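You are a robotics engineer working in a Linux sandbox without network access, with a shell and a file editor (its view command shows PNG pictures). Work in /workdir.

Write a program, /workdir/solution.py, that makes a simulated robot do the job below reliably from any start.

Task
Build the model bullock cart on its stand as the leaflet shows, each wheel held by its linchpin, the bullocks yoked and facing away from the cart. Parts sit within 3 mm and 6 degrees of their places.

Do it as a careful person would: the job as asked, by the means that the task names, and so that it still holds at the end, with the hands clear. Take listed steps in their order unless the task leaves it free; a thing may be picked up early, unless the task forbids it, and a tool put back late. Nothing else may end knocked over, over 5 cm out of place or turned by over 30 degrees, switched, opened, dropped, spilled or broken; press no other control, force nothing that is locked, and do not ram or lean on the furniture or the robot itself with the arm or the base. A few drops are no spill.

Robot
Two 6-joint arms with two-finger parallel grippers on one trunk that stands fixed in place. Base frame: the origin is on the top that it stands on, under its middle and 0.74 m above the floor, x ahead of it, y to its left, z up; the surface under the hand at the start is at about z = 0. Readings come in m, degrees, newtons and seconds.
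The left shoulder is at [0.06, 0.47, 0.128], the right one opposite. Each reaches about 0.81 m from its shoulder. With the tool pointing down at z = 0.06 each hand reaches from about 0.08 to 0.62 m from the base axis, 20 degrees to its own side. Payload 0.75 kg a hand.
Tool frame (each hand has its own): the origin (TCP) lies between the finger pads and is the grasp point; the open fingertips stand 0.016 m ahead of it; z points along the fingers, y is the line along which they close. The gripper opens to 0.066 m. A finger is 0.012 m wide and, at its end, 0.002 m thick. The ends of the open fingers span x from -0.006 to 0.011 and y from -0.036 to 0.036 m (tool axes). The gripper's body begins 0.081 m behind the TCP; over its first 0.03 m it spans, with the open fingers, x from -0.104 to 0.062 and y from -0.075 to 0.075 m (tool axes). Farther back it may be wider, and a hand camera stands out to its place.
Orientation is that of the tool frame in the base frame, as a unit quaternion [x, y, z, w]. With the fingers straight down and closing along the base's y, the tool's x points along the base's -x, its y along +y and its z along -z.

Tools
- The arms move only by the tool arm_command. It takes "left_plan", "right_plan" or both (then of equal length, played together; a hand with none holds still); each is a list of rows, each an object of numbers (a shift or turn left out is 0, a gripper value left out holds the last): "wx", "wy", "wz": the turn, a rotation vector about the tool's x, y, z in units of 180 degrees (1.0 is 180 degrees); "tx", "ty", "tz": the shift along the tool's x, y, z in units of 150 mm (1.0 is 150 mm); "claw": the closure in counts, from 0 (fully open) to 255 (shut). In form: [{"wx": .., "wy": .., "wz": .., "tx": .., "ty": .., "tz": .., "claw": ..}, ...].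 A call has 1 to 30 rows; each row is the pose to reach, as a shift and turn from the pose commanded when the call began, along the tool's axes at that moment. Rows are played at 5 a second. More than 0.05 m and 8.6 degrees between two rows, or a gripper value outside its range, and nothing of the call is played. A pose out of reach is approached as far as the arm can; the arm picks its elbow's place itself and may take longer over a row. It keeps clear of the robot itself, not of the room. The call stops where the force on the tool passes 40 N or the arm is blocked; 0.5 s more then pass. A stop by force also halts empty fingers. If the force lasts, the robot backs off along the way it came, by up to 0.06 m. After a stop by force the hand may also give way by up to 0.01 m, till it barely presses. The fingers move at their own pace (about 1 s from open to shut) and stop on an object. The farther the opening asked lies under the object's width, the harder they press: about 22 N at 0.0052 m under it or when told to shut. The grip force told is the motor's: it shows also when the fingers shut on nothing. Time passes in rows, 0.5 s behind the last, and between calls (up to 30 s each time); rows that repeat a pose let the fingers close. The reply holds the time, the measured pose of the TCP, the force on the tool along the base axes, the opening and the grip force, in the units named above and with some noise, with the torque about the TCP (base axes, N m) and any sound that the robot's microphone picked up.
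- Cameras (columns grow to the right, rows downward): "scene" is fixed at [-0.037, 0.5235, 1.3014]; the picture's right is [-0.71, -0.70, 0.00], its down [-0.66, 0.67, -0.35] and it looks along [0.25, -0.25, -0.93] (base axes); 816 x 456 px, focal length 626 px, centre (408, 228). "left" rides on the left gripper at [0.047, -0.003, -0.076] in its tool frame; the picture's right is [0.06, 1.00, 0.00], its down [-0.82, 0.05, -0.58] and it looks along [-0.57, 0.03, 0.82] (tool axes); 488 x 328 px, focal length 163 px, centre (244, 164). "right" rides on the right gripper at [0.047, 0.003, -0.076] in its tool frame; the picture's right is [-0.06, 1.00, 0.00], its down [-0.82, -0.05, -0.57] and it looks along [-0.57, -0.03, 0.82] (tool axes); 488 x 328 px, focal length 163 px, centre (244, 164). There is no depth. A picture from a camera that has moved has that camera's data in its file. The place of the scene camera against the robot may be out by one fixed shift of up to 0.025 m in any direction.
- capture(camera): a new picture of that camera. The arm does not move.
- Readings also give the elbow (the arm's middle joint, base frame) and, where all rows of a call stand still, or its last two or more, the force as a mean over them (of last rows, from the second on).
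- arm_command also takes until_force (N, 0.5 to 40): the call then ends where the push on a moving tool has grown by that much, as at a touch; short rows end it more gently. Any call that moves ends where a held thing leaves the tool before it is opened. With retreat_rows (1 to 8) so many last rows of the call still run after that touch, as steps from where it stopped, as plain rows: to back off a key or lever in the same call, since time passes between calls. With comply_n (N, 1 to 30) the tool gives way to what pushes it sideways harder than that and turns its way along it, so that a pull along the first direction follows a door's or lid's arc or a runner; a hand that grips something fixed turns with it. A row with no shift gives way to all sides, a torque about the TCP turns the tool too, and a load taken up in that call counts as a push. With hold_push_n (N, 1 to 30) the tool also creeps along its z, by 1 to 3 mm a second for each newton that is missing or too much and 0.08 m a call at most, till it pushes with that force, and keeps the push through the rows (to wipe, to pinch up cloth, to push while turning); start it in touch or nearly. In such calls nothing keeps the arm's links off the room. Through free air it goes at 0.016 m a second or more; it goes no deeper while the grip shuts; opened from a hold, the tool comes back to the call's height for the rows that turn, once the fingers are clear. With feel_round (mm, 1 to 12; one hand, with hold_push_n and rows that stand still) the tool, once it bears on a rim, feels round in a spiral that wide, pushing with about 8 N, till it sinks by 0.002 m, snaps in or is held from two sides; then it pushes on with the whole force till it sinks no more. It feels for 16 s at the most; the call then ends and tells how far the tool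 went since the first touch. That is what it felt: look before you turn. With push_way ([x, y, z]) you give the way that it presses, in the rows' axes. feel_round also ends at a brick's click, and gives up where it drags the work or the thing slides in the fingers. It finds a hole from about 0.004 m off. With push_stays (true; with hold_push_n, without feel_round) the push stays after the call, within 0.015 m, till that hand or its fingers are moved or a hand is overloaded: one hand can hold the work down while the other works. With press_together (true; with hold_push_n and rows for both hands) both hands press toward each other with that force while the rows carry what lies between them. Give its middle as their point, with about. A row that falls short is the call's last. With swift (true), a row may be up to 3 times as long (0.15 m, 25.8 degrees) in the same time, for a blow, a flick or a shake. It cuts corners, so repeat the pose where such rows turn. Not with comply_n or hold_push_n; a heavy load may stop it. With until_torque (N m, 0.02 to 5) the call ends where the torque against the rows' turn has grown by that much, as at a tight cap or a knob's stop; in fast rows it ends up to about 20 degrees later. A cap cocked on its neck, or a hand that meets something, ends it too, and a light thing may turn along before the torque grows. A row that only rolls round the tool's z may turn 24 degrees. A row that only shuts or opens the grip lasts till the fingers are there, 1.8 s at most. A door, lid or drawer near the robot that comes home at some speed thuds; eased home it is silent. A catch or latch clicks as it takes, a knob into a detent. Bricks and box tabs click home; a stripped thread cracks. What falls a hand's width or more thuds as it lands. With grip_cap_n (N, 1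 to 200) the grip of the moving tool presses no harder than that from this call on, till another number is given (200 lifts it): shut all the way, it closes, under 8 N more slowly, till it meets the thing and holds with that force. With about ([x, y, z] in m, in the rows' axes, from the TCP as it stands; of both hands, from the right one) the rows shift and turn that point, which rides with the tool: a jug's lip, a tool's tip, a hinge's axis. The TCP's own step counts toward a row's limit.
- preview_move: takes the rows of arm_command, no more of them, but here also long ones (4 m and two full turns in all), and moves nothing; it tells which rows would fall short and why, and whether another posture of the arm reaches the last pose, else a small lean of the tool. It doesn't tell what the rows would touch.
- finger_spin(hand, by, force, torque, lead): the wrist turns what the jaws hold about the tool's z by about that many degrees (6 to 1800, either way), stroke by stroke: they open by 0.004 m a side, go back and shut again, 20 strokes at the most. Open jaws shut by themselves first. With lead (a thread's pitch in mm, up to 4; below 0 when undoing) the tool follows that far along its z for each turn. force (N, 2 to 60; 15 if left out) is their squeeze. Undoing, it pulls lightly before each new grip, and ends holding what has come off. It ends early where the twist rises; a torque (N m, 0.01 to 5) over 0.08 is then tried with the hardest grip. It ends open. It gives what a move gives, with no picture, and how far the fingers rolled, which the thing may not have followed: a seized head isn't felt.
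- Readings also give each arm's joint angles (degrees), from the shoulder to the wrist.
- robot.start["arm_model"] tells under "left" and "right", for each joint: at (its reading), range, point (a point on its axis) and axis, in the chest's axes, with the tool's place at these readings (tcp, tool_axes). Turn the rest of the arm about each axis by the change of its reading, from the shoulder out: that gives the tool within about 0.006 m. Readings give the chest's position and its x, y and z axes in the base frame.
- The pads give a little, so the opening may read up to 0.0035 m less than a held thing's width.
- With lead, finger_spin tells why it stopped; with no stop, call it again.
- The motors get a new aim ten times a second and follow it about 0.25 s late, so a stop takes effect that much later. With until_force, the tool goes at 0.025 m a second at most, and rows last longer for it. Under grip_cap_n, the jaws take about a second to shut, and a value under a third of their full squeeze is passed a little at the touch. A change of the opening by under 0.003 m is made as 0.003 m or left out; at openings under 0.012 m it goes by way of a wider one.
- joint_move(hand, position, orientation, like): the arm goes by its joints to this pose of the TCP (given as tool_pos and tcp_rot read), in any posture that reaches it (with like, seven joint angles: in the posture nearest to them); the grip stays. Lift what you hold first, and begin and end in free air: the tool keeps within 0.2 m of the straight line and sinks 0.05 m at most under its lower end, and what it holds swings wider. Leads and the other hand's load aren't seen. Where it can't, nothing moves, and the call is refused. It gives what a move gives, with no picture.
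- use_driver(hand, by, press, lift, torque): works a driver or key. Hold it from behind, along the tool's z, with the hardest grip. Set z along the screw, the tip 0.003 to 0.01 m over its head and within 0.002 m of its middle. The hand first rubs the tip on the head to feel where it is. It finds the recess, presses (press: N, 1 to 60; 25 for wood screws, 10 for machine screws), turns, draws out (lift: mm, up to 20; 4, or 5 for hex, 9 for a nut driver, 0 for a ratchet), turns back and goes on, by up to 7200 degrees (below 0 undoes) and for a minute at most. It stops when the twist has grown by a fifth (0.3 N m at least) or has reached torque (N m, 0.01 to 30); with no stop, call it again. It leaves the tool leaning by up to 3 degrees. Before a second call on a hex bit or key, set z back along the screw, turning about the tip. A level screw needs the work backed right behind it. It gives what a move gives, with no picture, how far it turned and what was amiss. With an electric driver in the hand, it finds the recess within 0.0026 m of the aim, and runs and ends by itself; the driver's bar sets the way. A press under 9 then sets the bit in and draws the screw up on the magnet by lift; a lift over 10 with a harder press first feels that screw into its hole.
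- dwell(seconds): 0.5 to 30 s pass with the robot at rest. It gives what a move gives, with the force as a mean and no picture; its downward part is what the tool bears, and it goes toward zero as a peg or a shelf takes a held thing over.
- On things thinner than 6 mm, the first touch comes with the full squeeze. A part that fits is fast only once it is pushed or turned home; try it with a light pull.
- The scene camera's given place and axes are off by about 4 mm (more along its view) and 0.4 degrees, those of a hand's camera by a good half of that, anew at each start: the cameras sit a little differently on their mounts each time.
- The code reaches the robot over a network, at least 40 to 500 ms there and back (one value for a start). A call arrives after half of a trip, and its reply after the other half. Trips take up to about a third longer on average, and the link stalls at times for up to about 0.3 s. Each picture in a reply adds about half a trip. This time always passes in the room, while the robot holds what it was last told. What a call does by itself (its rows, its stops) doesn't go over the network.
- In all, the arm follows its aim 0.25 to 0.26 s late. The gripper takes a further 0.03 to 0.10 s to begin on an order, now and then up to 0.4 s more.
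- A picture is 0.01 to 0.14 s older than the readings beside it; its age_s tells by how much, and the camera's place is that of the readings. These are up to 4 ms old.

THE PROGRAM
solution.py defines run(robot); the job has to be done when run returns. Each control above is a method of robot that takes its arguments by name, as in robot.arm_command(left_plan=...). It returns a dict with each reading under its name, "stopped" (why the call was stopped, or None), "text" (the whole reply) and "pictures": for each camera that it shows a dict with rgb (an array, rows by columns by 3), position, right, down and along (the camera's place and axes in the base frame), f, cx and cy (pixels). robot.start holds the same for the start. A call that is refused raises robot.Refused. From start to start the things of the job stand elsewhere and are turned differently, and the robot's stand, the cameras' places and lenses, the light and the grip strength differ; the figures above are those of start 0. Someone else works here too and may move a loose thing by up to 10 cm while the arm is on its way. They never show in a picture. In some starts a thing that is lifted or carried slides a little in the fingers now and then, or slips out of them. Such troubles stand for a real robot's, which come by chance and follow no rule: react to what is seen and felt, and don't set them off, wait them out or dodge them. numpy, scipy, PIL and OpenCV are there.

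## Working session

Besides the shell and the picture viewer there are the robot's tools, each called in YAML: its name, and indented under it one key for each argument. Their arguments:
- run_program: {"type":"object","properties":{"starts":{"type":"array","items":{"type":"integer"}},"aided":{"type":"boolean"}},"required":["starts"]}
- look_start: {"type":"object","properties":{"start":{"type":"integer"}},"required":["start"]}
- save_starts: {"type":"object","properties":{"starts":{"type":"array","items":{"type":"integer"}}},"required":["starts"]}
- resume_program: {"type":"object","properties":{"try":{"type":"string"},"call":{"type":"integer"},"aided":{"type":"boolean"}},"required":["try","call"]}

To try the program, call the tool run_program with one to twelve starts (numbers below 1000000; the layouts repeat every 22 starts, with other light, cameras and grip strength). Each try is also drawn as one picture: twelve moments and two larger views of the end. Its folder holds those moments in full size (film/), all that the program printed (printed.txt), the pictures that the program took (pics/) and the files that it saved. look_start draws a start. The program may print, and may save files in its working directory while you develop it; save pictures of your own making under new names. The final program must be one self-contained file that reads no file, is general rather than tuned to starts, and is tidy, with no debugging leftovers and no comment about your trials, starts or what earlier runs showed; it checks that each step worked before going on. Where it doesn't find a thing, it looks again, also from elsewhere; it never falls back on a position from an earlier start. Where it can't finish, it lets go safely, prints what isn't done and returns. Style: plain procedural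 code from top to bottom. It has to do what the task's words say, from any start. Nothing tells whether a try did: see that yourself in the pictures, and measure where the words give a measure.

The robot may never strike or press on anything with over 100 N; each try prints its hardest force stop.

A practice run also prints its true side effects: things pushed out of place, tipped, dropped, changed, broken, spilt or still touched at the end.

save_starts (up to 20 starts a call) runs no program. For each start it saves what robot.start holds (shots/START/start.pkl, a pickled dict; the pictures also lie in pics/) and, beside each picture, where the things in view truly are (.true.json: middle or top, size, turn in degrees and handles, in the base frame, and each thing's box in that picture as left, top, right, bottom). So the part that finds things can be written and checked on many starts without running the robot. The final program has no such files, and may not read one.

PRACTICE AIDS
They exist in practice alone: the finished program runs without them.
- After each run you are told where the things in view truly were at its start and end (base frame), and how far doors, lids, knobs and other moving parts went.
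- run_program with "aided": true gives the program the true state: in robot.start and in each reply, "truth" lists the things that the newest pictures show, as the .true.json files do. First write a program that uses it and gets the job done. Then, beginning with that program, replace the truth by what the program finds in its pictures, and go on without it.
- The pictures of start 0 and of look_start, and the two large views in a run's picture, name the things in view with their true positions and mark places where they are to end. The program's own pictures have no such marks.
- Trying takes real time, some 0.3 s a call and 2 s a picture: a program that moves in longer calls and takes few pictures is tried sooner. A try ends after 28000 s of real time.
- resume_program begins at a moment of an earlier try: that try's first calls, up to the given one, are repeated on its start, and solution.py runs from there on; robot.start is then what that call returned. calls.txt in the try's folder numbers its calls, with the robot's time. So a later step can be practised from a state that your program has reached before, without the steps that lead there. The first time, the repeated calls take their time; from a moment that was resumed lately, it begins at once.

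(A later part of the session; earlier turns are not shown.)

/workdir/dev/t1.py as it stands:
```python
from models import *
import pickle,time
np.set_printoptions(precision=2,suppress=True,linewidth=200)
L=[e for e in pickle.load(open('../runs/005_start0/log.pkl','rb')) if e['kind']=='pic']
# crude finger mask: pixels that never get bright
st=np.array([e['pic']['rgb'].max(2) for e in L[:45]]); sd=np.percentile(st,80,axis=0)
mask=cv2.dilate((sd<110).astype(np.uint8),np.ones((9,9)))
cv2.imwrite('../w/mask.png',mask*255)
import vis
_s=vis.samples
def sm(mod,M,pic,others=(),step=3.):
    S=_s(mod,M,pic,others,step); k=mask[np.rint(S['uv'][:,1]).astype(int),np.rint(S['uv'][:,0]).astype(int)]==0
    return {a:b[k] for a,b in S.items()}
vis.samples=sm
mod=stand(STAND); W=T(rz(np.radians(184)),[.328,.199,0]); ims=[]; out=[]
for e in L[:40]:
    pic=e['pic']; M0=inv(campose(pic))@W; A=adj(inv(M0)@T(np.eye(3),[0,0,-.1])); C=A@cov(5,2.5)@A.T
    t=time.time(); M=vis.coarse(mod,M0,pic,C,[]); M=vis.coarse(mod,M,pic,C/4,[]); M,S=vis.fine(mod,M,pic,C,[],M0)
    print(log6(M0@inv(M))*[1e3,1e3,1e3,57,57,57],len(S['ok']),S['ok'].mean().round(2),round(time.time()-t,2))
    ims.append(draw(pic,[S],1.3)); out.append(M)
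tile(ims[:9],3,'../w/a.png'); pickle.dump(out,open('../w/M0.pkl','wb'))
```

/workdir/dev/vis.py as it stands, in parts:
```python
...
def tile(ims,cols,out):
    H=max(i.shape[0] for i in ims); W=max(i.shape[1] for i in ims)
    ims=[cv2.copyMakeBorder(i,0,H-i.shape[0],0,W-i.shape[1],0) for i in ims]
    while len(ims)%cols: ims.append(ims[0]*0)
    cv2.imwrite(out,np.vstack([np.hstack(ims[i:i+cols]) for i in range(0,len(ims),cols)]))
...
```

```bash
cd /workdir; ls; ls dev w runs; cat solution.py
```

```text
dev
pics
runs
shots
solution.py
start0
w
dev:
__pycache__
ba.py
drv.py
kin.py
models.py
t1.py
t2.py
t3.py
t4.py
t5.py
vis.py

runs:
003_start10
004_start0
005_start0
005_start12
006_start0
007_start0
007_start5
008_start0

w:
M0.pkl
M1.pkl
a.png
b.png
kin0.pkl
kin12.pkl
mask.png
mont.py
s0_left.png
s0_right.png
s0_scene.png
tab.py
import sys; sys.path.insert(0,'/workdir/dev')
from drv import *
def run(robot):
    d=Drv(robot); rng=np.random.default_rng(1); truth=list(robot.start['truth'])
    truth.append(dict(name='green peg doll',centre=[.182,.403,.021],size=[.014,.014,.041],yaw=0,tilt=0,foot_top_z=[0,.041]))
    def at(n,i=0): return np.array([t['centre'] for t in truth if t['name']==n][i])
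    def tour(h,tg,n,dist,tag,yaw=(-110,110),tilt=50):
        k=0
        for it in range(3000):
            G=look(h,tg+rng.uniform(-.01,.01,3),rng.uniform(*dist),rng.uniform(*yaw),rng.uniform(-tilt,tilt),rng.uniform(-tilt,tilt))
            if okq(h,G) and clear(G,truth,.02) and safe_go(d,h,G,truth):
                d.cap(h,tag); k+=1
                if k==n: return
        print('few',tag,k)
    d.go('right',pose([0.28,-0.35,0.22]))
    tour('left',at('cart stand'),5,(.2,.3),'stand',tilt=30)
    tour('left',at('cart stand')+[.065,.05,.02],5,(.11,.15),'axle')
    tour('left',at('white toy bullock'),9,(.13,.17),'white')
    tour('left',at('cart wheel'),8,(.13,.17),'wheel')
    tour('left',at('cart wheel board'),5,(.25,.32),'wboard',tilt=30)
    tour('left',at('brass linchpin',1),6,(.11,.14),'pin_up')
    tour('left',at('brass linchpin',0),7,(.11,.14),'pin_lie',(-170,170))
    tour('left',at('green peg doll'),6,(.12,.16),'doll',(-170,170))
    safe_go(d,'left',pose([.3,.47,.15]),truth)
    for c in(0,60,120,180,220,255,0):
        d.play('left',[d.cmd['left']]*6,c); d.cap('left',f'claw{c}')
    tour('right',at('cart body board'),5,(.25,.32),'bboard',tilt=30)
    tour('right',at('cart stand'),5,(.2,.32),'stand',tilt=60)
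    tour('right',at('cart bed')+[.04,0,0],7,(.12,.2),'bed')
    tour('right',at('cart bed')-[.09,0,0],3,(.12,.16),'bed')
    tour('right',at('cart side rail'),8,(.12,.16),'rail')
    tour('right',at('cart yoke'),6,(.12,.16),'yoke')
    tour('right',at('black toy bullock'),5,(.13,.17),'black')
    safe_go(d,'right',pose([.3,-.1,.15]),truth)
    for c in(0,60,120,180,220,255,0):
        d.play('right',[d.cmd['right']]*6,c); d.cap('right',f'claw{c}')
    G=pose([.3,-.06,.17],80,-55); d.go('right',pose([.3,-.1,.2])); d.go('right',G)
    d.go('left',pose([.3,.4,.2]))
    for y in(-90,-45,0,45,90):
        G=pose([.32,.12,.17],y); d.go('left',G,hold=2); d.cap('right','hand'); d.cap('scene','hand')
    d.save()
```

```bash
cd /workdir/dev; cat kin.py drv.py
```

```text
import numpy as np
from scipy.spatial.transform import Rotation as Rot
SH={'left':np.array([0.06,0.47,0.128]),'right':np.array([0.06,-0.47,0.128])}
L1=np.hypot(0.3,0.06); A1=np.arctan2(0.06,0.3); L2=0.3; L3=0.1997
def T(R=np.eye(3),p=(0,0,0)):
    M=np.eye(4); M[:3,:3]=R; M[:3,3]=p; return M
def rx(a): c,s=np.cos(a),np.sin(a); return np.array([[1,0,0],[0,c,-s],[0,s,c]])
def ry(a): c,s=np.cos(a),np.sin(a); return np.array([[c,0,s],[0,1,0],[-s,0,c]])
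def rz(a): c,s=np.cos(a),np.sin(a); return np.array([[c,-s,0],[s,c,0],[0,0,1]])
inv=np.linalg.inv
DOWN=np.diag([-1.,1,-1])
def pose(p,yaw=0,pitch=0,roll=0):
    return T(Rot.from_euler('ZYX',[yaw,pitch,roll],degrees=True).as_matrix()@DOWN,p)
def read(r,h): return T(Rot.from_quat(r[h+'_tcp_rot']).as_matrix(),r[h+'_tool_pos'])
FL=ry(np.pi/2)
def chain(h,q):
    R1=rz(q[0]); R2=R1@ry(q[1]); e=SH[h]+R2@[0.06,0,0.3]; R3=R2@ry(q[2]); w=e+R3@[L2,0,0]
    R4=R3@rx(q[3]); R5=R4@ry(q[4]); R6=R5@rx(q[5]); p=w+R6@[L3,0,0]
    return T(R6@FL,p),np.array([SH[h],SH[h],e,w,w,w]),np.array([[0,0,1],R1[:,1],R1[:,1],R3[:,0],R4[:,1],R5[:,0]])
def fk(h,q): return chain(h,q)[0]
def jac(h,q):
    M,P,A=chain(h,q); return np.vstack([np.cross(A,M[:3,3]-P).T,A.T])
def ik(h,M,near=None):
    w=M[:3,3]-L3*M[:3,2]-SH[h]; q1=np.arctan2(w[1],w[0]); r=np.hypot(w[0],w[1]); d=np.linalg.norm(w)
    if d>L1+L2: return None
    a=np.arccos((L1*L1+d*d-L2*L2)/(2*L1*d)); b=np.arccos((L2*L2+d*d-L1*L1)/(2*L2*d)); el=np.arctan2(w[2],r)
    q2=np.pi/2-(el+a)-A1; q3=(b-el)-q2
    W=(rz(q1)@ry(q2+q3)).T@M[:3,:3]@FL.T
    q5=np.arccos(np.clip(W[0,0],-1,1)); q4=np.arctan2(W[1,0],-W[2,0]); q6=np.arctan2(W[0,1],W[0,2])
    return np.array([q1,q2,q3,q4,q5,q6])
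def log6(M): return np.r_[M[:3,3],Rot.from_matrix(M[:3,:3]).as_rotvec()]
def exp6(v): return T(Rot.from_rotvec(v[3:]).as_matrix(),v[:3])
def campose(p): 
    R=np.array([p['right'],p['down'],p['along']],float).T
    return T(Rot.from_matrix(R).as_matrix(),p['position'])
from kin import *
import pickle,time
class Drv:
    def __init__(s,robot):
        s.robot=robot; s.r=robot.start; s.cmd={h:read(s.r,h) for h in SH}; s.log=[]; s.claw={h:0 for h in SH}
    def rows(s,h,poses,claw=None):
        out=[]
        for G in poses:
            v=log6(inv(s.cmd[h])@G); row=dict(zip(['tx','ty','tz','wx','wy','wz'],map(float,np.r_[v[:3]/0.15,v[3:]/np.pi])))
            if claw is not None: row['claw']=claw
            out.append(row)
        return out
    def play(s,h,poses,claw=None,quiet=True,**kw):
        for i in range(0,len(poses),30):
            P=poses[i:i+30]
            for G in P: assert ik(h,G) is not None,('reach',G[:3,3])
            s.r=s.robot.arm_command(**{h+'_plan':s.rows(h,P,claw)},**kw); s.cmd[h]=P[-1]
            s.log.append(dict(kind='move',hand=h,cmd=P[-1],r={k:v for k,v in s.r.items() if k not in('pictures',)}))
            if s.r['stopped']: print('STOP',s.r['stopped'],s.r['text'][:300])
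        return s.r
    def go(s,h,G,claw=None,hold=1,step=0.04,**kw):
        v=log6(inv(s.cmd[h])@G); n=max(1,int(np.ceil(max(np.linalg.norm(v[:3])/step,np.degrees(np.linalg.norm(v[3:]))/8))))
        return s.play(h,[s.cmd[h]@exp6(v*i/n) for i in list(range(1,n+1))+[n]*hold],claw,**kw)
    def cap(s,c,tag=''):
        p=s.robot.capture(camera=c)
        s.log.append(dict(kind='pic',cam=c,tag=tag,pic=p['pictures'][c],truth=p.get('truth'),cmd=dict(s.cmd),r={k:v for k,v in s.r.items() if k not in('pictures',)}))
        return p['pictures'][c]
    def save(s): pickle.dump(s.log,open('log.pkl','wb'))
def look(h,target,dist,yaw,pitch,roll=0):
    """tool pose whose camera looks at target from dist"""
    M=pose([0,0,0],yaw,pitch,roll); R=M[:3,:3]
    ray=R@np.array([-0.35,0,0.937]); cam=np.array(target)-dist*ray
    M[:3,3]=cam-R@[0.047,0,-0.076]; return M
def hand_points(gap=0.066):
    P=[[x,s*(gap/2+y),z] for s in(1,-1) for x,y,z in[(-.006,0,.016),(.011,.003,.016),(-.012,.02,-.025),(.016,.02,-.025),(-.02,.04,-.06),(.022,.04,-.06),(0,0,-.02)]]
    P+=[[x,y,z] for x in(-.035,0,.035) for y in(-.075,-.035,0,.035,.075) for z in(-.081,-.11)]
    P+=[[x,y,z] for x in(-.104,-.07,.062) for y in(-.022,.022) for z in(-.081,-.11,-.14)]+[[.047,0,-.062]]
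    return np.array(P)
def clear(G,truth,margin=0.012):
    P=hand_points()@G[:3,:3].T+G[:3,3]
    if P[:,2].min()<margin: return False
    for t in truth:
        if t['name']=='cart leaflet':
            if ((P[:,0]-0.72*P[:,2]>t['centre'][0]-0.0965-2*margin)&(abs(P[:,1]-t['centre'][1])<.23)&(P[:,2]<.29)).any(): return False
            continue
        if 'size' not in t:
            if ((np.linalg.norm(P[:,:2]-t['centre'][:2],axis=1)<.13)&(P[:,2]<.08)).any(): return False
            continue
        sz=np.array(t['size'][:2]); 
        if t['tilt']>45: sz=np.array([t['size'][0],t['size'][2]])
        Q=(P-t['centre'])@rz(np.radians(t['yaw']))
        if ((abs(Q[:,:2])<sz/2+margin).all(1)&(P[:,2]<t['foot_top_z'][1]+margin)).any(): return False
    return True
def okq(h,G):
    q=ik(h,G)
    return q is not None and q[2]>np.radians(-58) and q[2]<np.radians(84) and .3<q[4]<2.1 and abs(q[3])<1.9 and abs(q[5])<2.9
def sag(G): return T(np.eye(3),[0,0,.008])@G
def safe_go(d,h,G,truth,margin=0.014):
    if not okq(h,G): return False
    for lift in(0,.05,.1):
        A=d.cmd[h]; U=T(np.eye(3),[0,0,lift]); way=[A,U@A,U@G,G] if lift else [A,G]; path=[]
        for a,b in zip(way,way[1:]):
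            v=log6(inv(a)@b); n=max(1,int(np.ceil(max(np.linalg.norm(v[:3])/.03,np.degrees(np.linalg.norm(v[3:]))/8))))
            path+=[a@exp6(v*i/n) for i in range(1,n+1)]
        if len(path)<29 and all(okq(h,P) and clear(P,truth,margin) for P in path) and 'every row' in d.robot.preview_move(**{h+'_plan':d.rows(h,path)})['text']:
            r=d.play(h,path+[G]*2)
            if 'out of reach' in r['text']: resync(d,h,read(r,h))
            return True
    return False
def resync(d,h,G):
    d.r=d.robot.joint_move(hand=h,position=G[:3,3].tolist(),orientation=Rot.from_matrix(G[:3,:3]).as_quat().tolist()); d.cmd[h]=G
```

```bash
cd /workdir/dev; cat vis.py models.py ba.py t3.py
```

```text
from kin import *
import cv2
def ring(r,z,n=20,c=(0,0),phase=0.):
    a=(np.arange(n)+phase)*2*np.pi/n
    return np.c_[c[0]+r*np.cos(a),c[1]+r*np.sin(a),np.full(n,float(z))]
def rect(x0,x1,y0,y1,z): return np.array([[x0,y0,z],[x1,y0,z],[x1,y1,z],[x0,y1,z]],float)
def box(x0,x1,y0,y1,z0,z1): return np.array([rect(x0,x1,y0,y1,z0),rect(x0,x1,y0,y1,z1)])
def lathe(prof,n=20,c=(0,0),phase=0.): return np.array([ring(r,z,n,c,phase) for r,z in prof])
def along_y(rings,at=(0,0,0)): return rings[...,[0,2,1]]+at
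def along_x(rings,at=(0,0,0)): return rings[...,[2,0,1]]+at
def blob(c,r,pitch=0.,n=14,m=7):
    a=(np.arange(m)+.35)/(m-.3)*np.pi
    s=along_x(lathe(zip(np.sin(a),-np.cos(a)),n))*r
    return s@ry(np.radians(pitch)).T+c
def hull(rings):
    V=np.asarray(rings,float)/1000; m,n,_=V.shape; c=V.mean((0,1)); W=np.roll(V,-1,1)
    N=np.cross(W[1:]-V[:-1],V[1:]-W[:-1]).reshape(-1,3); P=((V[1:]+V[:-1]+W[1:]+W[:-1])/4).reshape(-1,3)
    N=np.vstack([N,np.cross(V[0],W[0]).sum(0),np.cross(V[-1],W[-1]).sum(0)]); P=np.vstack([P,V[0].mean(0),V[-1].mean(0)])
    N/=np.linalg.norm(N,axis=1)[:,None]; N*=np.sign(((P-c)*N).sum(1))[:,None]
    f=np.arange((m-1)*n).reshape(m-1,n); k=(m-1)*n
    g=np.vstack([np.full(n,k),f,np.full(n,k+1)])
    A=np.vstack([V.reshape(-1,3),V[:-1].reshape(-1,3)]); B=np.vstack([W.reshape(-1,3),V[1:].reshape(-1,3)])
    N1=N[np.r_[g[:-1].ravel(),f.ravel()]]; N2=N[np.r_[g[1:].ravel(),np.roll(f,1,1).ravel()]]
    return dict(N=N,D=(N*P).sum(1),A=A,B=B,N1=N1,N2=N2,c=c,r=np.linalg.norm(V-c,axis=2).max())
def model(parts,lines=()):
    """parts: (rings, paint, cutters...)"""
    solids=[]; E={k:[] for k in('A','B','N1','N2','paint','kind','part')}
    def add(A,B,N1,N2,paint,kind,part):
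        for k,v in zip(E,(A,B,N1,N2,[paint]*len(A),np.broadcast_to(kind,len(A)),[part]*len(A))): E[k].append(np.asarray(v))
    for i,(rings,paint,*cuts) in enumerate(parts):
        s=hull(rings); s['cuts']=[hull(c) for c in cuts]; solids.append(s); s['paint']=paint
        if paint is None: continue
        add(s['A'],s['B'],s['N1'],s['N2'],paint,((s['N1']*s['N2']).sum(1)<.6)*1,i)
        for c in s['cuts']:
            k=(c['N1']*c['N2']).sum(1)<.6
            add(c['A'][k],c['B'][k],c['N1'][k],c['N2'][k],paint,2,i)
    for pts,paint in lines:
        p=np.asarray(pts,float)/1000; z=np.zeros((len(p)-1,3)); add(p[:-1],p[1:],z,z,paint,2,-1)
    E={k:np.concatenate(v) for k,v in E.items()}
    return dict(E,solids=solids,centres=np.array([s['c'] for s in solids]),radii=np.array([s['r'] for s in solids]))
def move(M,P): return P@M[:3,:3].T+M[:3,3]
def proj(pic,P): return P[...,:2]/P[...,2:]*pic['f']+[pic['cx']-.5,pic['cy']-.5]
def span(s,o,d,grow):
    den=d@s['N'].T; den[np.abs(den)<1e-12]=1e-12; t=(s['D']+grow-s['N']@o)/den
    return np.where(den<0,t,-9).max(1),np.where(den>0,t,9).min(1)
def hidden(mod,M,P,grow=-1.5e-4):
    """which camera-frame points P lie behind the model at pose M (in the camera frame)"""
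    o=-M[:3,:3].T@M[:3,3]; d=P@M[:3,:3]; L=np.linalg.norm(d,axis=1); out=np.zeros(len(P),bool)
    c=mod['centres']-o; t=np.clip((d/L[:,None])@c.T,0,L[:,None])
    near=(c*c).sum(1)-2*t*((d/L[:,None])@c.T)+t*t<(mod['radii']+max(grow,0)*3)**2
    for j in np.flatnonzero(near.any(0)):
        i=np.flatnonzero(near[:,j]&~out); s=mod['solids'][j]
        if not len(i): continue
        a,b=span(s,o,d[i],grow); b=np.minimum(b,1-2e-4/L[i]); hit=(a<b)&(b>0)
        for cut in s['cuts']:
            ca,cb=span(cut,o,d[i],max(-grow,0)); hit&=~((ca<=a)&(cb>=b))
        out[i[hit]]=True
    return out
def samples(mod,M,pic,others=(),step=3.):
    o=-M[:3,:3].T@M[:3,3]; f1=((o-mod['A'])*mod['N1']).sum(1)>0; f2=((o-mod['A'])*mod['N2']).sum(1)>0
    e=np.flatnonzero((f1!=f2)|((mod['kind']==1)&f1)|(mod['kind']==2))
    A=move(M,mod['A'][e]); B=move(M,mod['B'][e]); zn=0.015
    k=np.maximum(A[:,2],B[:,2])>zn; e,A,B=e[k],A[k],B[k]; dz=B[:,2]-A[:,2]+1e-12
    ta=np.where(A[:,2]<zn,(zn-A[:,2])/dz,0); tb=np.where(B[:,2]<zn,(zn-A[:,2])/dz,1)
    A2=A+(B-A)*ta[:,None]; B2=A+(B-A)*tb[:,None]; v=proj(pic,B2)-proj(pic,A2); L=np.linalg.norm(v,axis=1)+1e-9
    cum=np.r_[0,np.cumsum(L)]; s=np.arange(step/2,cum[-1],step); i=np.searchsorted(cum,s)-1; u=(s-cum[i])/L[i]
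    u=u*A2[i,2]/(u*A2[i,2]+(1-u)*B2[i,2]); fr=ta[i]+u*(tb[i]-ta[i]); P=A[i]+(B-A)[i]*fr[:,None]; uv=proj(pic,P)
    h,w=pic['rgb'].shape[:2]; k=np.flatnonzero((uv[:,0]>2)&(uv[:,1]>2)&(uv[:,0]<w-3)&(uv[:,1]<h-3))
    k=k[~hidden(mod,M,P[k])]
    for m2,M2,grow in others: k=k[~hidden(m2,M2,P[k],grow)]
    i,fr,P,uv=i[k],fr[k],P[k],uv[k]; ei=e[i]; n=v[i][:,::-1]*[1,-1]/L[i,None]
    out=(mod['N1'][ei]+mod['N2'][ei])@M[:3,:3].T; side=((proj(pic,P+1e-4*out)-uv)*n).sum(1); n*=np.where(side<0,-1,1)[:,None]
    return dict(edge=ei,frac=fr,P=P,uv=uv,n=n,rim=(f1!=f2)[ei]&(mod['kind'][ei]!=2),paint=mod['paint'][ei],part=mod['part'][ei])
def slopes(S,M,pic):
    """pixels along each normal per unit twist of the model in its own frame"""
    P,n=S['P'],S['n']; g=np.c_[n,-(n*P[:,:2]).sum(1)/P[:,2]]*pic['f']/P[:,2:]
    g=g@M[:3,:3]; X=(P-M[:3,3])@M[:3,:3]
    return np.c_[g,np.cross(X,g)]
def profile(img,S,d,wide=1.):
    t=S['n'][:,::-1]*[1,-1]; out=0
    for a in(-wide,0,wide):
        xy=((S['uv']+a*t)[:,None]+d[None,:,None]*S['n'][:,None]).astype(np.float32)
        out=out+cv2.remap(img,xy,None,cv2.INTER_LINEAR,borderMode=cv2.BORDER_REPLICATE)/3
    return out
def adj(M):
    R,p=M[:3,:3],M[:3,3]; A=np.zeros((6,6)); A[:3,:3]=A[3:,3:]=R; A[:3,3:]=np.cross(p,R.T).T; return A
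def cov(mm,deg): return np.diag(np.r_[np.broadcast_to(mm,3)/1000,np.radians(np.broadcast_to(deg,3))]**2)
def draw(pic,SS,s=2,crop=None):
    im=cv2.resize(pic['rgb'][...,::-1],None,fx=s,fy=s,interpolation=cv2.INTER_CUBIC)
    for S in SS:
        for i,p in enumerate(S['uv']):
            ok=S['ok'][i] if 'ok' in S else True
            cv2.circle(im,tuple(int(round(x)) for x in((p+.5)*s-.5)*16),int(16*(0.6+s/8)),(0,255,0) if ok else (255,0,255),-1,cv2.LINE_AA,4)
    if crop: im=im[int(crop[1]*s):int(crop[3]*s),int(crop[0]*s):int(crop[2]*s)]
    return im
def tile(ims,cols,out):
    H=max(i.shape[0] for i in ims); W=max(i.shape[1] for i in ims)
    ims=[cv2.copyMakeBorder(i,0,H-i.shape[0],0,W-i.shape[1],0) for i in ims]
    while len(ims)%cols: ims.append(ims[0]*0)
    cv2.imwrite(out,np.vstack([np.hstack(ims[i:i+cols]) for i in range(0,len(ims),cols)]))
RNG=np.random.default_rng(0)
def grad(pic,S,R,ds):
    if 'img' not in pic: pic['img']=pic['rgb'].astype(np.float32)
    d=np.arange(-R-1.5,R+1.51,ds); p=profile(pic['img'],S,d); k=int(round(.5/ds)) if ds<=.5 else 1
    g=np.linalg.norm(p[:,2*k:]-p[:,:-2*k],axis=2)/(2*k*ds)
    return d[k:-k],g
def coarse(mod,M,pic,C,others,R=20):
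    S=samples(mod,M,pic,others,5.); J=slopes(S,M,pic)
    d,g=grad(pic,S,R,1.); g=np.minimum(g/12,1); g=g*(g>=cv2.dilate(g,np.ones((1,3)))*.9)
    Lc=np.linalg.cholesky(C); JL=J@Lc; X=RNG.normal(size=(1500,6)); X[0]=0; idx=np.arange(len(J))[None]
    for w,sp in((5,.35),(3.5,.2),(2.5,.12),(1.7,.07),(1.2,.04),(1,0)):
        k=np.exp(-.5*((d[:,None]-d[None])/w)**2).astype(np.float32)
        Lk=(g[:,:,None]*k[None]).max(1); Lk[:,0]=Lk[:,-1]=.1
        sc=Lk[idx,np.clip(np.rint(X@JL.T-d[0]).astype(int),0,len(d)-1)].sum(1)/len(J)*60-.5*(X*X).sum(1)
        best=X[np.argsort(-sc)[:25]]
        X=np.vstack([best,np.repeat(best,40,0)+RNG.normal(size=(1000,6))*sp*RNG.uniform(.2,1,(1000,1))])
    return M@exp6(Lc@best[0])
def match(pic,S,R):
    d,g=grad(pic,S,R,.25); pk=(g[:,1:-1]>=g[:,:-2])&(g[:,1:-1]>g[:,2:])
    sc=pk*np.minimum(g[:,1:-1],25)**.7*np.exp(-.5*(d[1:-1]/R*1.5)**2); j=sc.argmax(1)+1; i=np.arange(len(j))
    a,b,c=g[i,j-1],g[i,j],g[i,j+1]
    return d[j]+.125*(a-c)/np.minimum(a-2*b+c,-1e-6),np.where(sc.max(1)>0,np.clip((b-2.5)/8,0,1),0)
def fine(mod,M,pic,C,others,M0=None,Rs=(4,2.5,1.5,1.5)):
    M0=M if M0 is None else M0; Ci=inv(C)
    for R in Rs:
        S=samples(mod,M,pic,others); J=slopes(S,M,pic); r,w0=match(pic,S,R); x=np.zeros(6); e=log6(inv(M0)@M)
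        for it in range(5):
            w=w0/(1+((r-J@x)/(R/4))**2)**2*2; H=J.T@(J*w[:,None])+Ci
            x=np.linalg.solve(H,J.T@(w*r)-Ci@e)
        M=M@exp6(x)
    S['res']=r-J@x; S['w']=w; S['ok']=(w0>.2)&(np.abs(S['res'])<.7); S['target']=S['uv']+S['n']*r[:,None]; S['H']=H; S['w0']=w0
    return M,S
from vis import *
STAND=dict(pz=14.,p0=38.,p1=100.,pyi=22.,pyo=43.,pd=4.,bx0=-100.,bx1=-24.,bw=15.,bz0=48.,bz1=68.,ax=-70.,az=54.,cw=7.,cl=38.,cz0=47.,cz1=61.,ar=4.,al=72.,ae=2.,hy=62.,hd=2.3,g0=-88.,g1=-44.,gr=3.,kx0=-92.,kx1=-45.,kw=6.)
def stand(p):
    p=type('P',(),p); parts=[(box(-135,135,-80,80,0,p.pz),'grey',box(p.p0,p.p1,p.pyi,p.pyo,p.pd,p.pz),box(p.p0,p.p1,-p.pyo,-p.pyi,p.pd,p.pz)),
      (box(p.bx0,p.bx1,-p.bw,p.bw,p.bz0,p.bz1),'brown'),(box(p.ax-p.cw,p.ax+p.cw,-p.cl,p.cl,p.cz0,p.cz1),'brown'),
      (box(p.kx0,p.kx1,-p.kw,p.kw,p.pz,p.bz0),'black'),
      (along_y(lathe([(p.ar-p.ae,-p.al),(p.ar,-p.al+p.ae*1.3),(p.ar,p.al-p.ae*1.3),(p.ar-p.ae,p.al)]),(p.ax,0,p.az)),'steel')]
    parts+=[(lathe([(p.gr,p.bz1),(p.gr,79)],c=(g,0)),'brown') for g in(p.g0,p.g1)]
    lines=[]
    for s in(1,-1):
        lines.append(([(p.ax+a*p.hd,s*p.hy+b*p.hd,p.az+np.sqrt(p.ar**2-(a*p.hd)**2)) for a,b in((1,0),(0,1),(-1,0),(0,-1),(1,0))],'steel'))
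    return model(parts,lines)
def finger_mask(pic):
    g=cv2.GaussianBlur(pic['rgb'],(5,5),0)
from models import *
import vis
def ba(fn,par,views,free=None,Rs=(5,4,4,3,3,2.5,2,2,1.5,1.5,1.5),posecov=None,sig=2.,focal=False):
    """views: list of dict(pic,M,others); updates M in place"""
    par=dict(par); keys=list(free or par)
    for R in Rs:
        mod=fn(par); dm=[fn({**par,k:par[k]+.01}) for k in keys]
        n=len(keys); Hs=np.eye(n)/sig**2; bs=np.zeros(n); keep=[]
        for v in views:
            pic,M=v['pic'],v['M']; S=vis.samples(mod,M,pic,v.get('others',()),2.); 
            if len(S['uv'])<5: continue
            J=slopes(S,M,pic); r,w0=match(pic,S,R)
            e,f=S['edge'],S['frac'][:,None]; X=lambda m:m['A'][e]*(1-f)+m['B'][e]*f; X0=X(mod)
            K=np.array([((X(m)-X0)*J[:,:3]).sum(1)/.01 for m in dm]).T
            w=w0/(1+(r/(R/3))**2)**2*2
            Hp=J.T@(J*w[:,None])+inv(posecov if posecov is not None else cov(5,3)); B=J.T@(K*w[:,None]); bp=J.T@(w*r); Hi=inv(Hp)
            Hs+=K.T@(K*w[:,None])-B.T@Hi@B; bs+=K.T@(w*r)-B.T@Hi@bp; keep.append((v,Hi,B,bp))
            S['ok']=(w0>.2)&(abs(r)<.7); S['res']=r; v['S']=S
        x=np.linalg.solve(Hs,bs)
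        for k,dx in zip(keys,x): par[k]+=dx
        for v,Hi,B,bp in keep: v['M']=v['M']@exp6(Hi@(bp-B@x))
    ok=np.concatenate([v['S']['ok'] for v,*_ in keep]); res=np.concatenate([v['S']['res'] for v,*_ in keep])
    print('ok',ok.mean().round(3),'rms',res[ok].std().round(3))
    print(', '.join(f'{k}={par[k]:.2f}'+(f'(±{s:.2f})' if s>.15 else '') for k,s in zip(keys,np.sqrt(np.diag(inv(Hs))))))
    return par
exec(open('t1.py').read().split('mod=stand')[0])
from scipy.optimize import least_squares
np.set_printoptions(precision=2,suppress=True,linewidth=220)
p=dict(STAND); p.update(pz=14,p0=41.5,p1=102.5,pyi=20.5,pyo=43.5,pd=6,bx0=-100,bx1=-20,bw=18,bz0=48,bz1=66,ax=-65,az=56,cw=8,cl=34,cz0=48,cz1=64,ar=4,al=70,hy=59,g0=-88,g1=-45,gr=3.8,kx0=-90,kx1=-30,kw=7.5)
mod=stand(p)
for st,W in((0,T(rz(np.radians(184)),[.328,.199,0])),(12,T(rz(np.radians(186)),[.324,.093,0]))):
  LL=pickle.load(open(f'../runs/005_start{st}/log.pkl','rb')); qprev=None; rows=[]
  for e in LL[:96]:
    if e['kind']=='move':
        if e['hand']=='left':
            q=ik('left',read(e['r'],'left')); dq=q-qprev if qprev is not None and q is not None else np.zeros(6); qprev=q
        continue
    pic=e['pic']; M0=inv(campose(pic))@W; A=adj(inv(M0)@T(np.eye(3),[0,0,-.1])); C=A@cov(5,3)@A.T
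    M=vis.coarse(mod,M0,pic,C,[],26); M=vis.coarse(mod,M,pic,C/4,[]); M,S=vis.fine(mod,M,pic,C,[],M0)
    if S['ok'].mean()>.75 and q is not None: rows.append((q,dq,read(e['r'],'left'),campose(pic),M))
  X0=np.mean([log6(inv(r[2])@r[3]) for r in rows],0)
  def res(x):
    X=exp6(X0)@exp6(x[:6]); Wx=W@exp6(np.r_[x[6:8],0,0,0,x[8]]); out=[]
    for q,dq,Tr,Cr,M in rows:
        Tt=Wx@inv(M)@inv(X); Tr=Cr@inv(exp6(X0)); e=np.r_[Tt[:3,3]-Tr[:3,3],Rot.from_matrix(Tt[:3,:3]@Tr[:3,:3].T).as_rotvec()]
        out.append(np.linalg.solve(jac('left',q),e))
    return np.degrees(out)
  print(st,len(rows)); R=res(np.zeros(9))
  for (q,dq,*_),r in list(zip(rows,R))[:28]: print(np.degrees(q).round(0),''.join('+' if d>.02 else '-' if d<-.02 else '0' for d in dq),r)
  pickle.dump((rows,W,X0),open(f'../w/kin{st}.pkl','wb'))
```

```bash
cd /workdir; cat dev/t1.py dev/t4.py w/mont.py; ls runs/008_start0 | head; cat > w/l.py <<'E'
import pickle,sys,cv2,numpy as np
sys.path.insert(0,'/workdir/dev')
from vis import *
LL=pickle.load(open(sys.argv[1]+'/log.pkl','rb'))
tags=sys.argv[2].split(','); s=float(sys.argv[3]); cols=int(sys.argv[4])
ims=[]
for i,e in enumerate(LL):
    if e['kind']=='pic' and (e['tag'] in tags or e['cam']+':'+e['tag'] in tags):
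        im=e['pic']['rgb'][...,::-1]
        if len(sys.argv)>5:
            c=list(map(int,sys.argv[5].split(','))); im=im[c[1]:c[3],c[0]:c[2]]
        im=cv2.resize(im,None,fx=s,fy=s,interpolation=cv2.INTER_CUBIC); cv2.putText(im,str(i),(3,14),0,.5,(0,0,255),1); ims.append(im)
tile(ims,cols,'/workdir/w/a.png')
E
python3 w/l.py runs/008_start0 white 2.4 3 130,20,360,210
```

```text
from models import *
import pickle,time
np.set_printoptions(precision=2,suppress=True,linewidth=200)
L=[e for e in pickle.load(open('../runs/005_start0/log.pkl','rb')) if e['kind']=='pic']
# crude finger mask: pixels that never get bright
st=np.array([e['pic']['rgb'].max(2) for e in L[:45]]); sd=np.percentile(st,80,axis=0)
mask=cv2.dilate((sd<110).astype(np.uint8),np.ones((9,9)))
cv2.imwrite('../w/mask.png',mask*255)
import vis
_s=vis.samples
def sm(mod,M,pic,others=(),step=3.):
    S=_s(mod,M,pic,others,step); k=mask[np.rint(S['uv'][:,1]).astype(int),np.rint(S['uv'][:,0]).astype(int)]==0
    return {a:b[k] for a,b in S.items()}
vis.samples=sm
mod=stand(STAND); W=T(rz(np.radians(184)),[.328,.199,0]); ims=[]; out=[]
for e in L[:40]:
    pic=e['pic']; M0=inv(campose(pic))@W; A=adj(inv(M0)@T(np.eye(3),[0,0,-.1])); C=A@cov(5,2.5)@A.T
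    t=time.time(); M=vis.coarse(mod,M0,pic,C,[]); M=vis.coarse(mod,M,pic,C/4,[]); M,S=vis.fine(mod,M,pic,C,[],M0)
    print(log6(M0@inv(M))*[1e3,1e3,1e3,57,57,57],len(S['ok']),S['ok'].mean().round(2),round(time.time()-t,2))
    ims.append(draw(pic,[S],1.3)); out.append(M)
tile(ims[:9],3,'../w/a.png'); pickle.dump(out,open('../w/M0.pkl','wb'))
from vis import *
import pickle
from scipy.optimize import least_squares
np.set_printoptions(precision=2,suppress=True,linewidth=220)
for st in(0,12):
  rows,W,X0=pickle.load(open(f'../w/kin{st}.pkl','rb')); Xn=exp6(X0)
  rows=[r for r in rows if r[0][2]>np.radians(-60)]
  Q=[ik('left',r[3]@inv(Xn)) for r in rows]
  def grav(q):
    M,P,A=chain('left',q); cm=[(P[1]+P[2])/2,(P[2]+P[3])/2,P[3]+.1*M[:3,2]]; ms=[.8,.7,.7]
    return np.array([sum(m*np.cross(c-P[j],[0,0,-9.8])@A[j] for k,(m,c) in enumerate(zip(ms,cm)) if k>=[0,0,1,2,2,2][j]) for j in range(6)])
  G=[grav(q) for q in Q]
  for name,use in(('offs',[]),('sag',['s']),('all',['s','g','b','t'])):
    def res(x,show=False):
        X=Xn@exp6(x[6:12]); Wx=W@exp6(np.r_[x[12:14],0,0,0,x[14]]); out=[]
        for r,q,g in zip(rows,Q,G):
            qq=q+x[:6]+('s' in use)*x[15:21]*g+('g' in use)*x[21:27]*q+('b' in use)*x[27:33]*np.sign(r[1])
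            Cm=exp6(np.r_[x[33:36],x[36:38],0]*('t' in use))@fk('left',qq)@X
            e=log6(inv(Cm@T(np.eye(3),[0,0,.15]))@Wx@inv(r[4])@T(np.eye(3),[0,0,.15])); out.append(e*[1e3,1e3,1e3,57.3,57.3,57.3])
        if show: return np.array(out)
        return np.r_[(np.array(out)/[.2,.2,.2,.1,.1,.1]).ravel(),x/np.r_[[.07]*6,[.002]*3,[.005]*3,.001,.001,.01,[.02]*6,[.02]*6,[.02]*6,[.003]*3,[.01]*2]]
    x=least_squares(res,np.zeros(38),loss='soft_l1').x; R=res(x,True)
    print(st,name,'mad',1.48*np.median(abs(R),0),'out',(abs(R[:,:3]).max(1)>1).sum(),'off',np.degrees(x[:6]),'cam',x[6:9]*1e3,np.degrees(x[9:12]),'W',x[12:14]*1e3,np.degrees(x[14]).round(2))
    print('      ',*[(k,np.degrees(x[a:a+6])) for k,a in(('s',15),('g',21),('b',27)) if k in use],(x[33:36]*1e3,np.degrees(x[36:38])) if 't' in use else '')
import cv2,sys,numpy as np
# usage: mont.py out scale cols [crop x0,y0,x1,y1|-] files...
out,s,cols,crop=sys.argv[1],float(sys.argv[2]),int(sys.argv[3]),sys.argv[4]
ims=[]
for f in sys.argv[5:]:
    im=cv2.imread(f)
    if crop!='-':
        x0,y0,x1,y1=map(int,crop.split(',')); im=im[y0:y1,x0:x1]
    im=cv2.resize(im,None,fx=s,fy=s,interpolation=cv2.INTER_CUBIC if s>=1 else cv2.INTER_AREA)
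    cv2.putText(im,f.split('/')[-1][:-4],(4,16),0,.55,(255,0,255),2)
    ims.append(im)
H=max(i.shape[0] for i in ims); W=max(i.shape[1] for i in ims)
ims=[cv2.copyMakeBorder(i,0,H-i.shape[0],0,W-i.shape[1],0) for i in ims]
while len(ims)%cols: ims.append(ims[0]*0)
cv2.imwrite(out,np.vstack([np.hstack(ims[i:i+cols]) for i in range(0,len(ims),cols)]))
calls.txt
film
film.png
log.pkl
pics
printed.txt
solution.py
```

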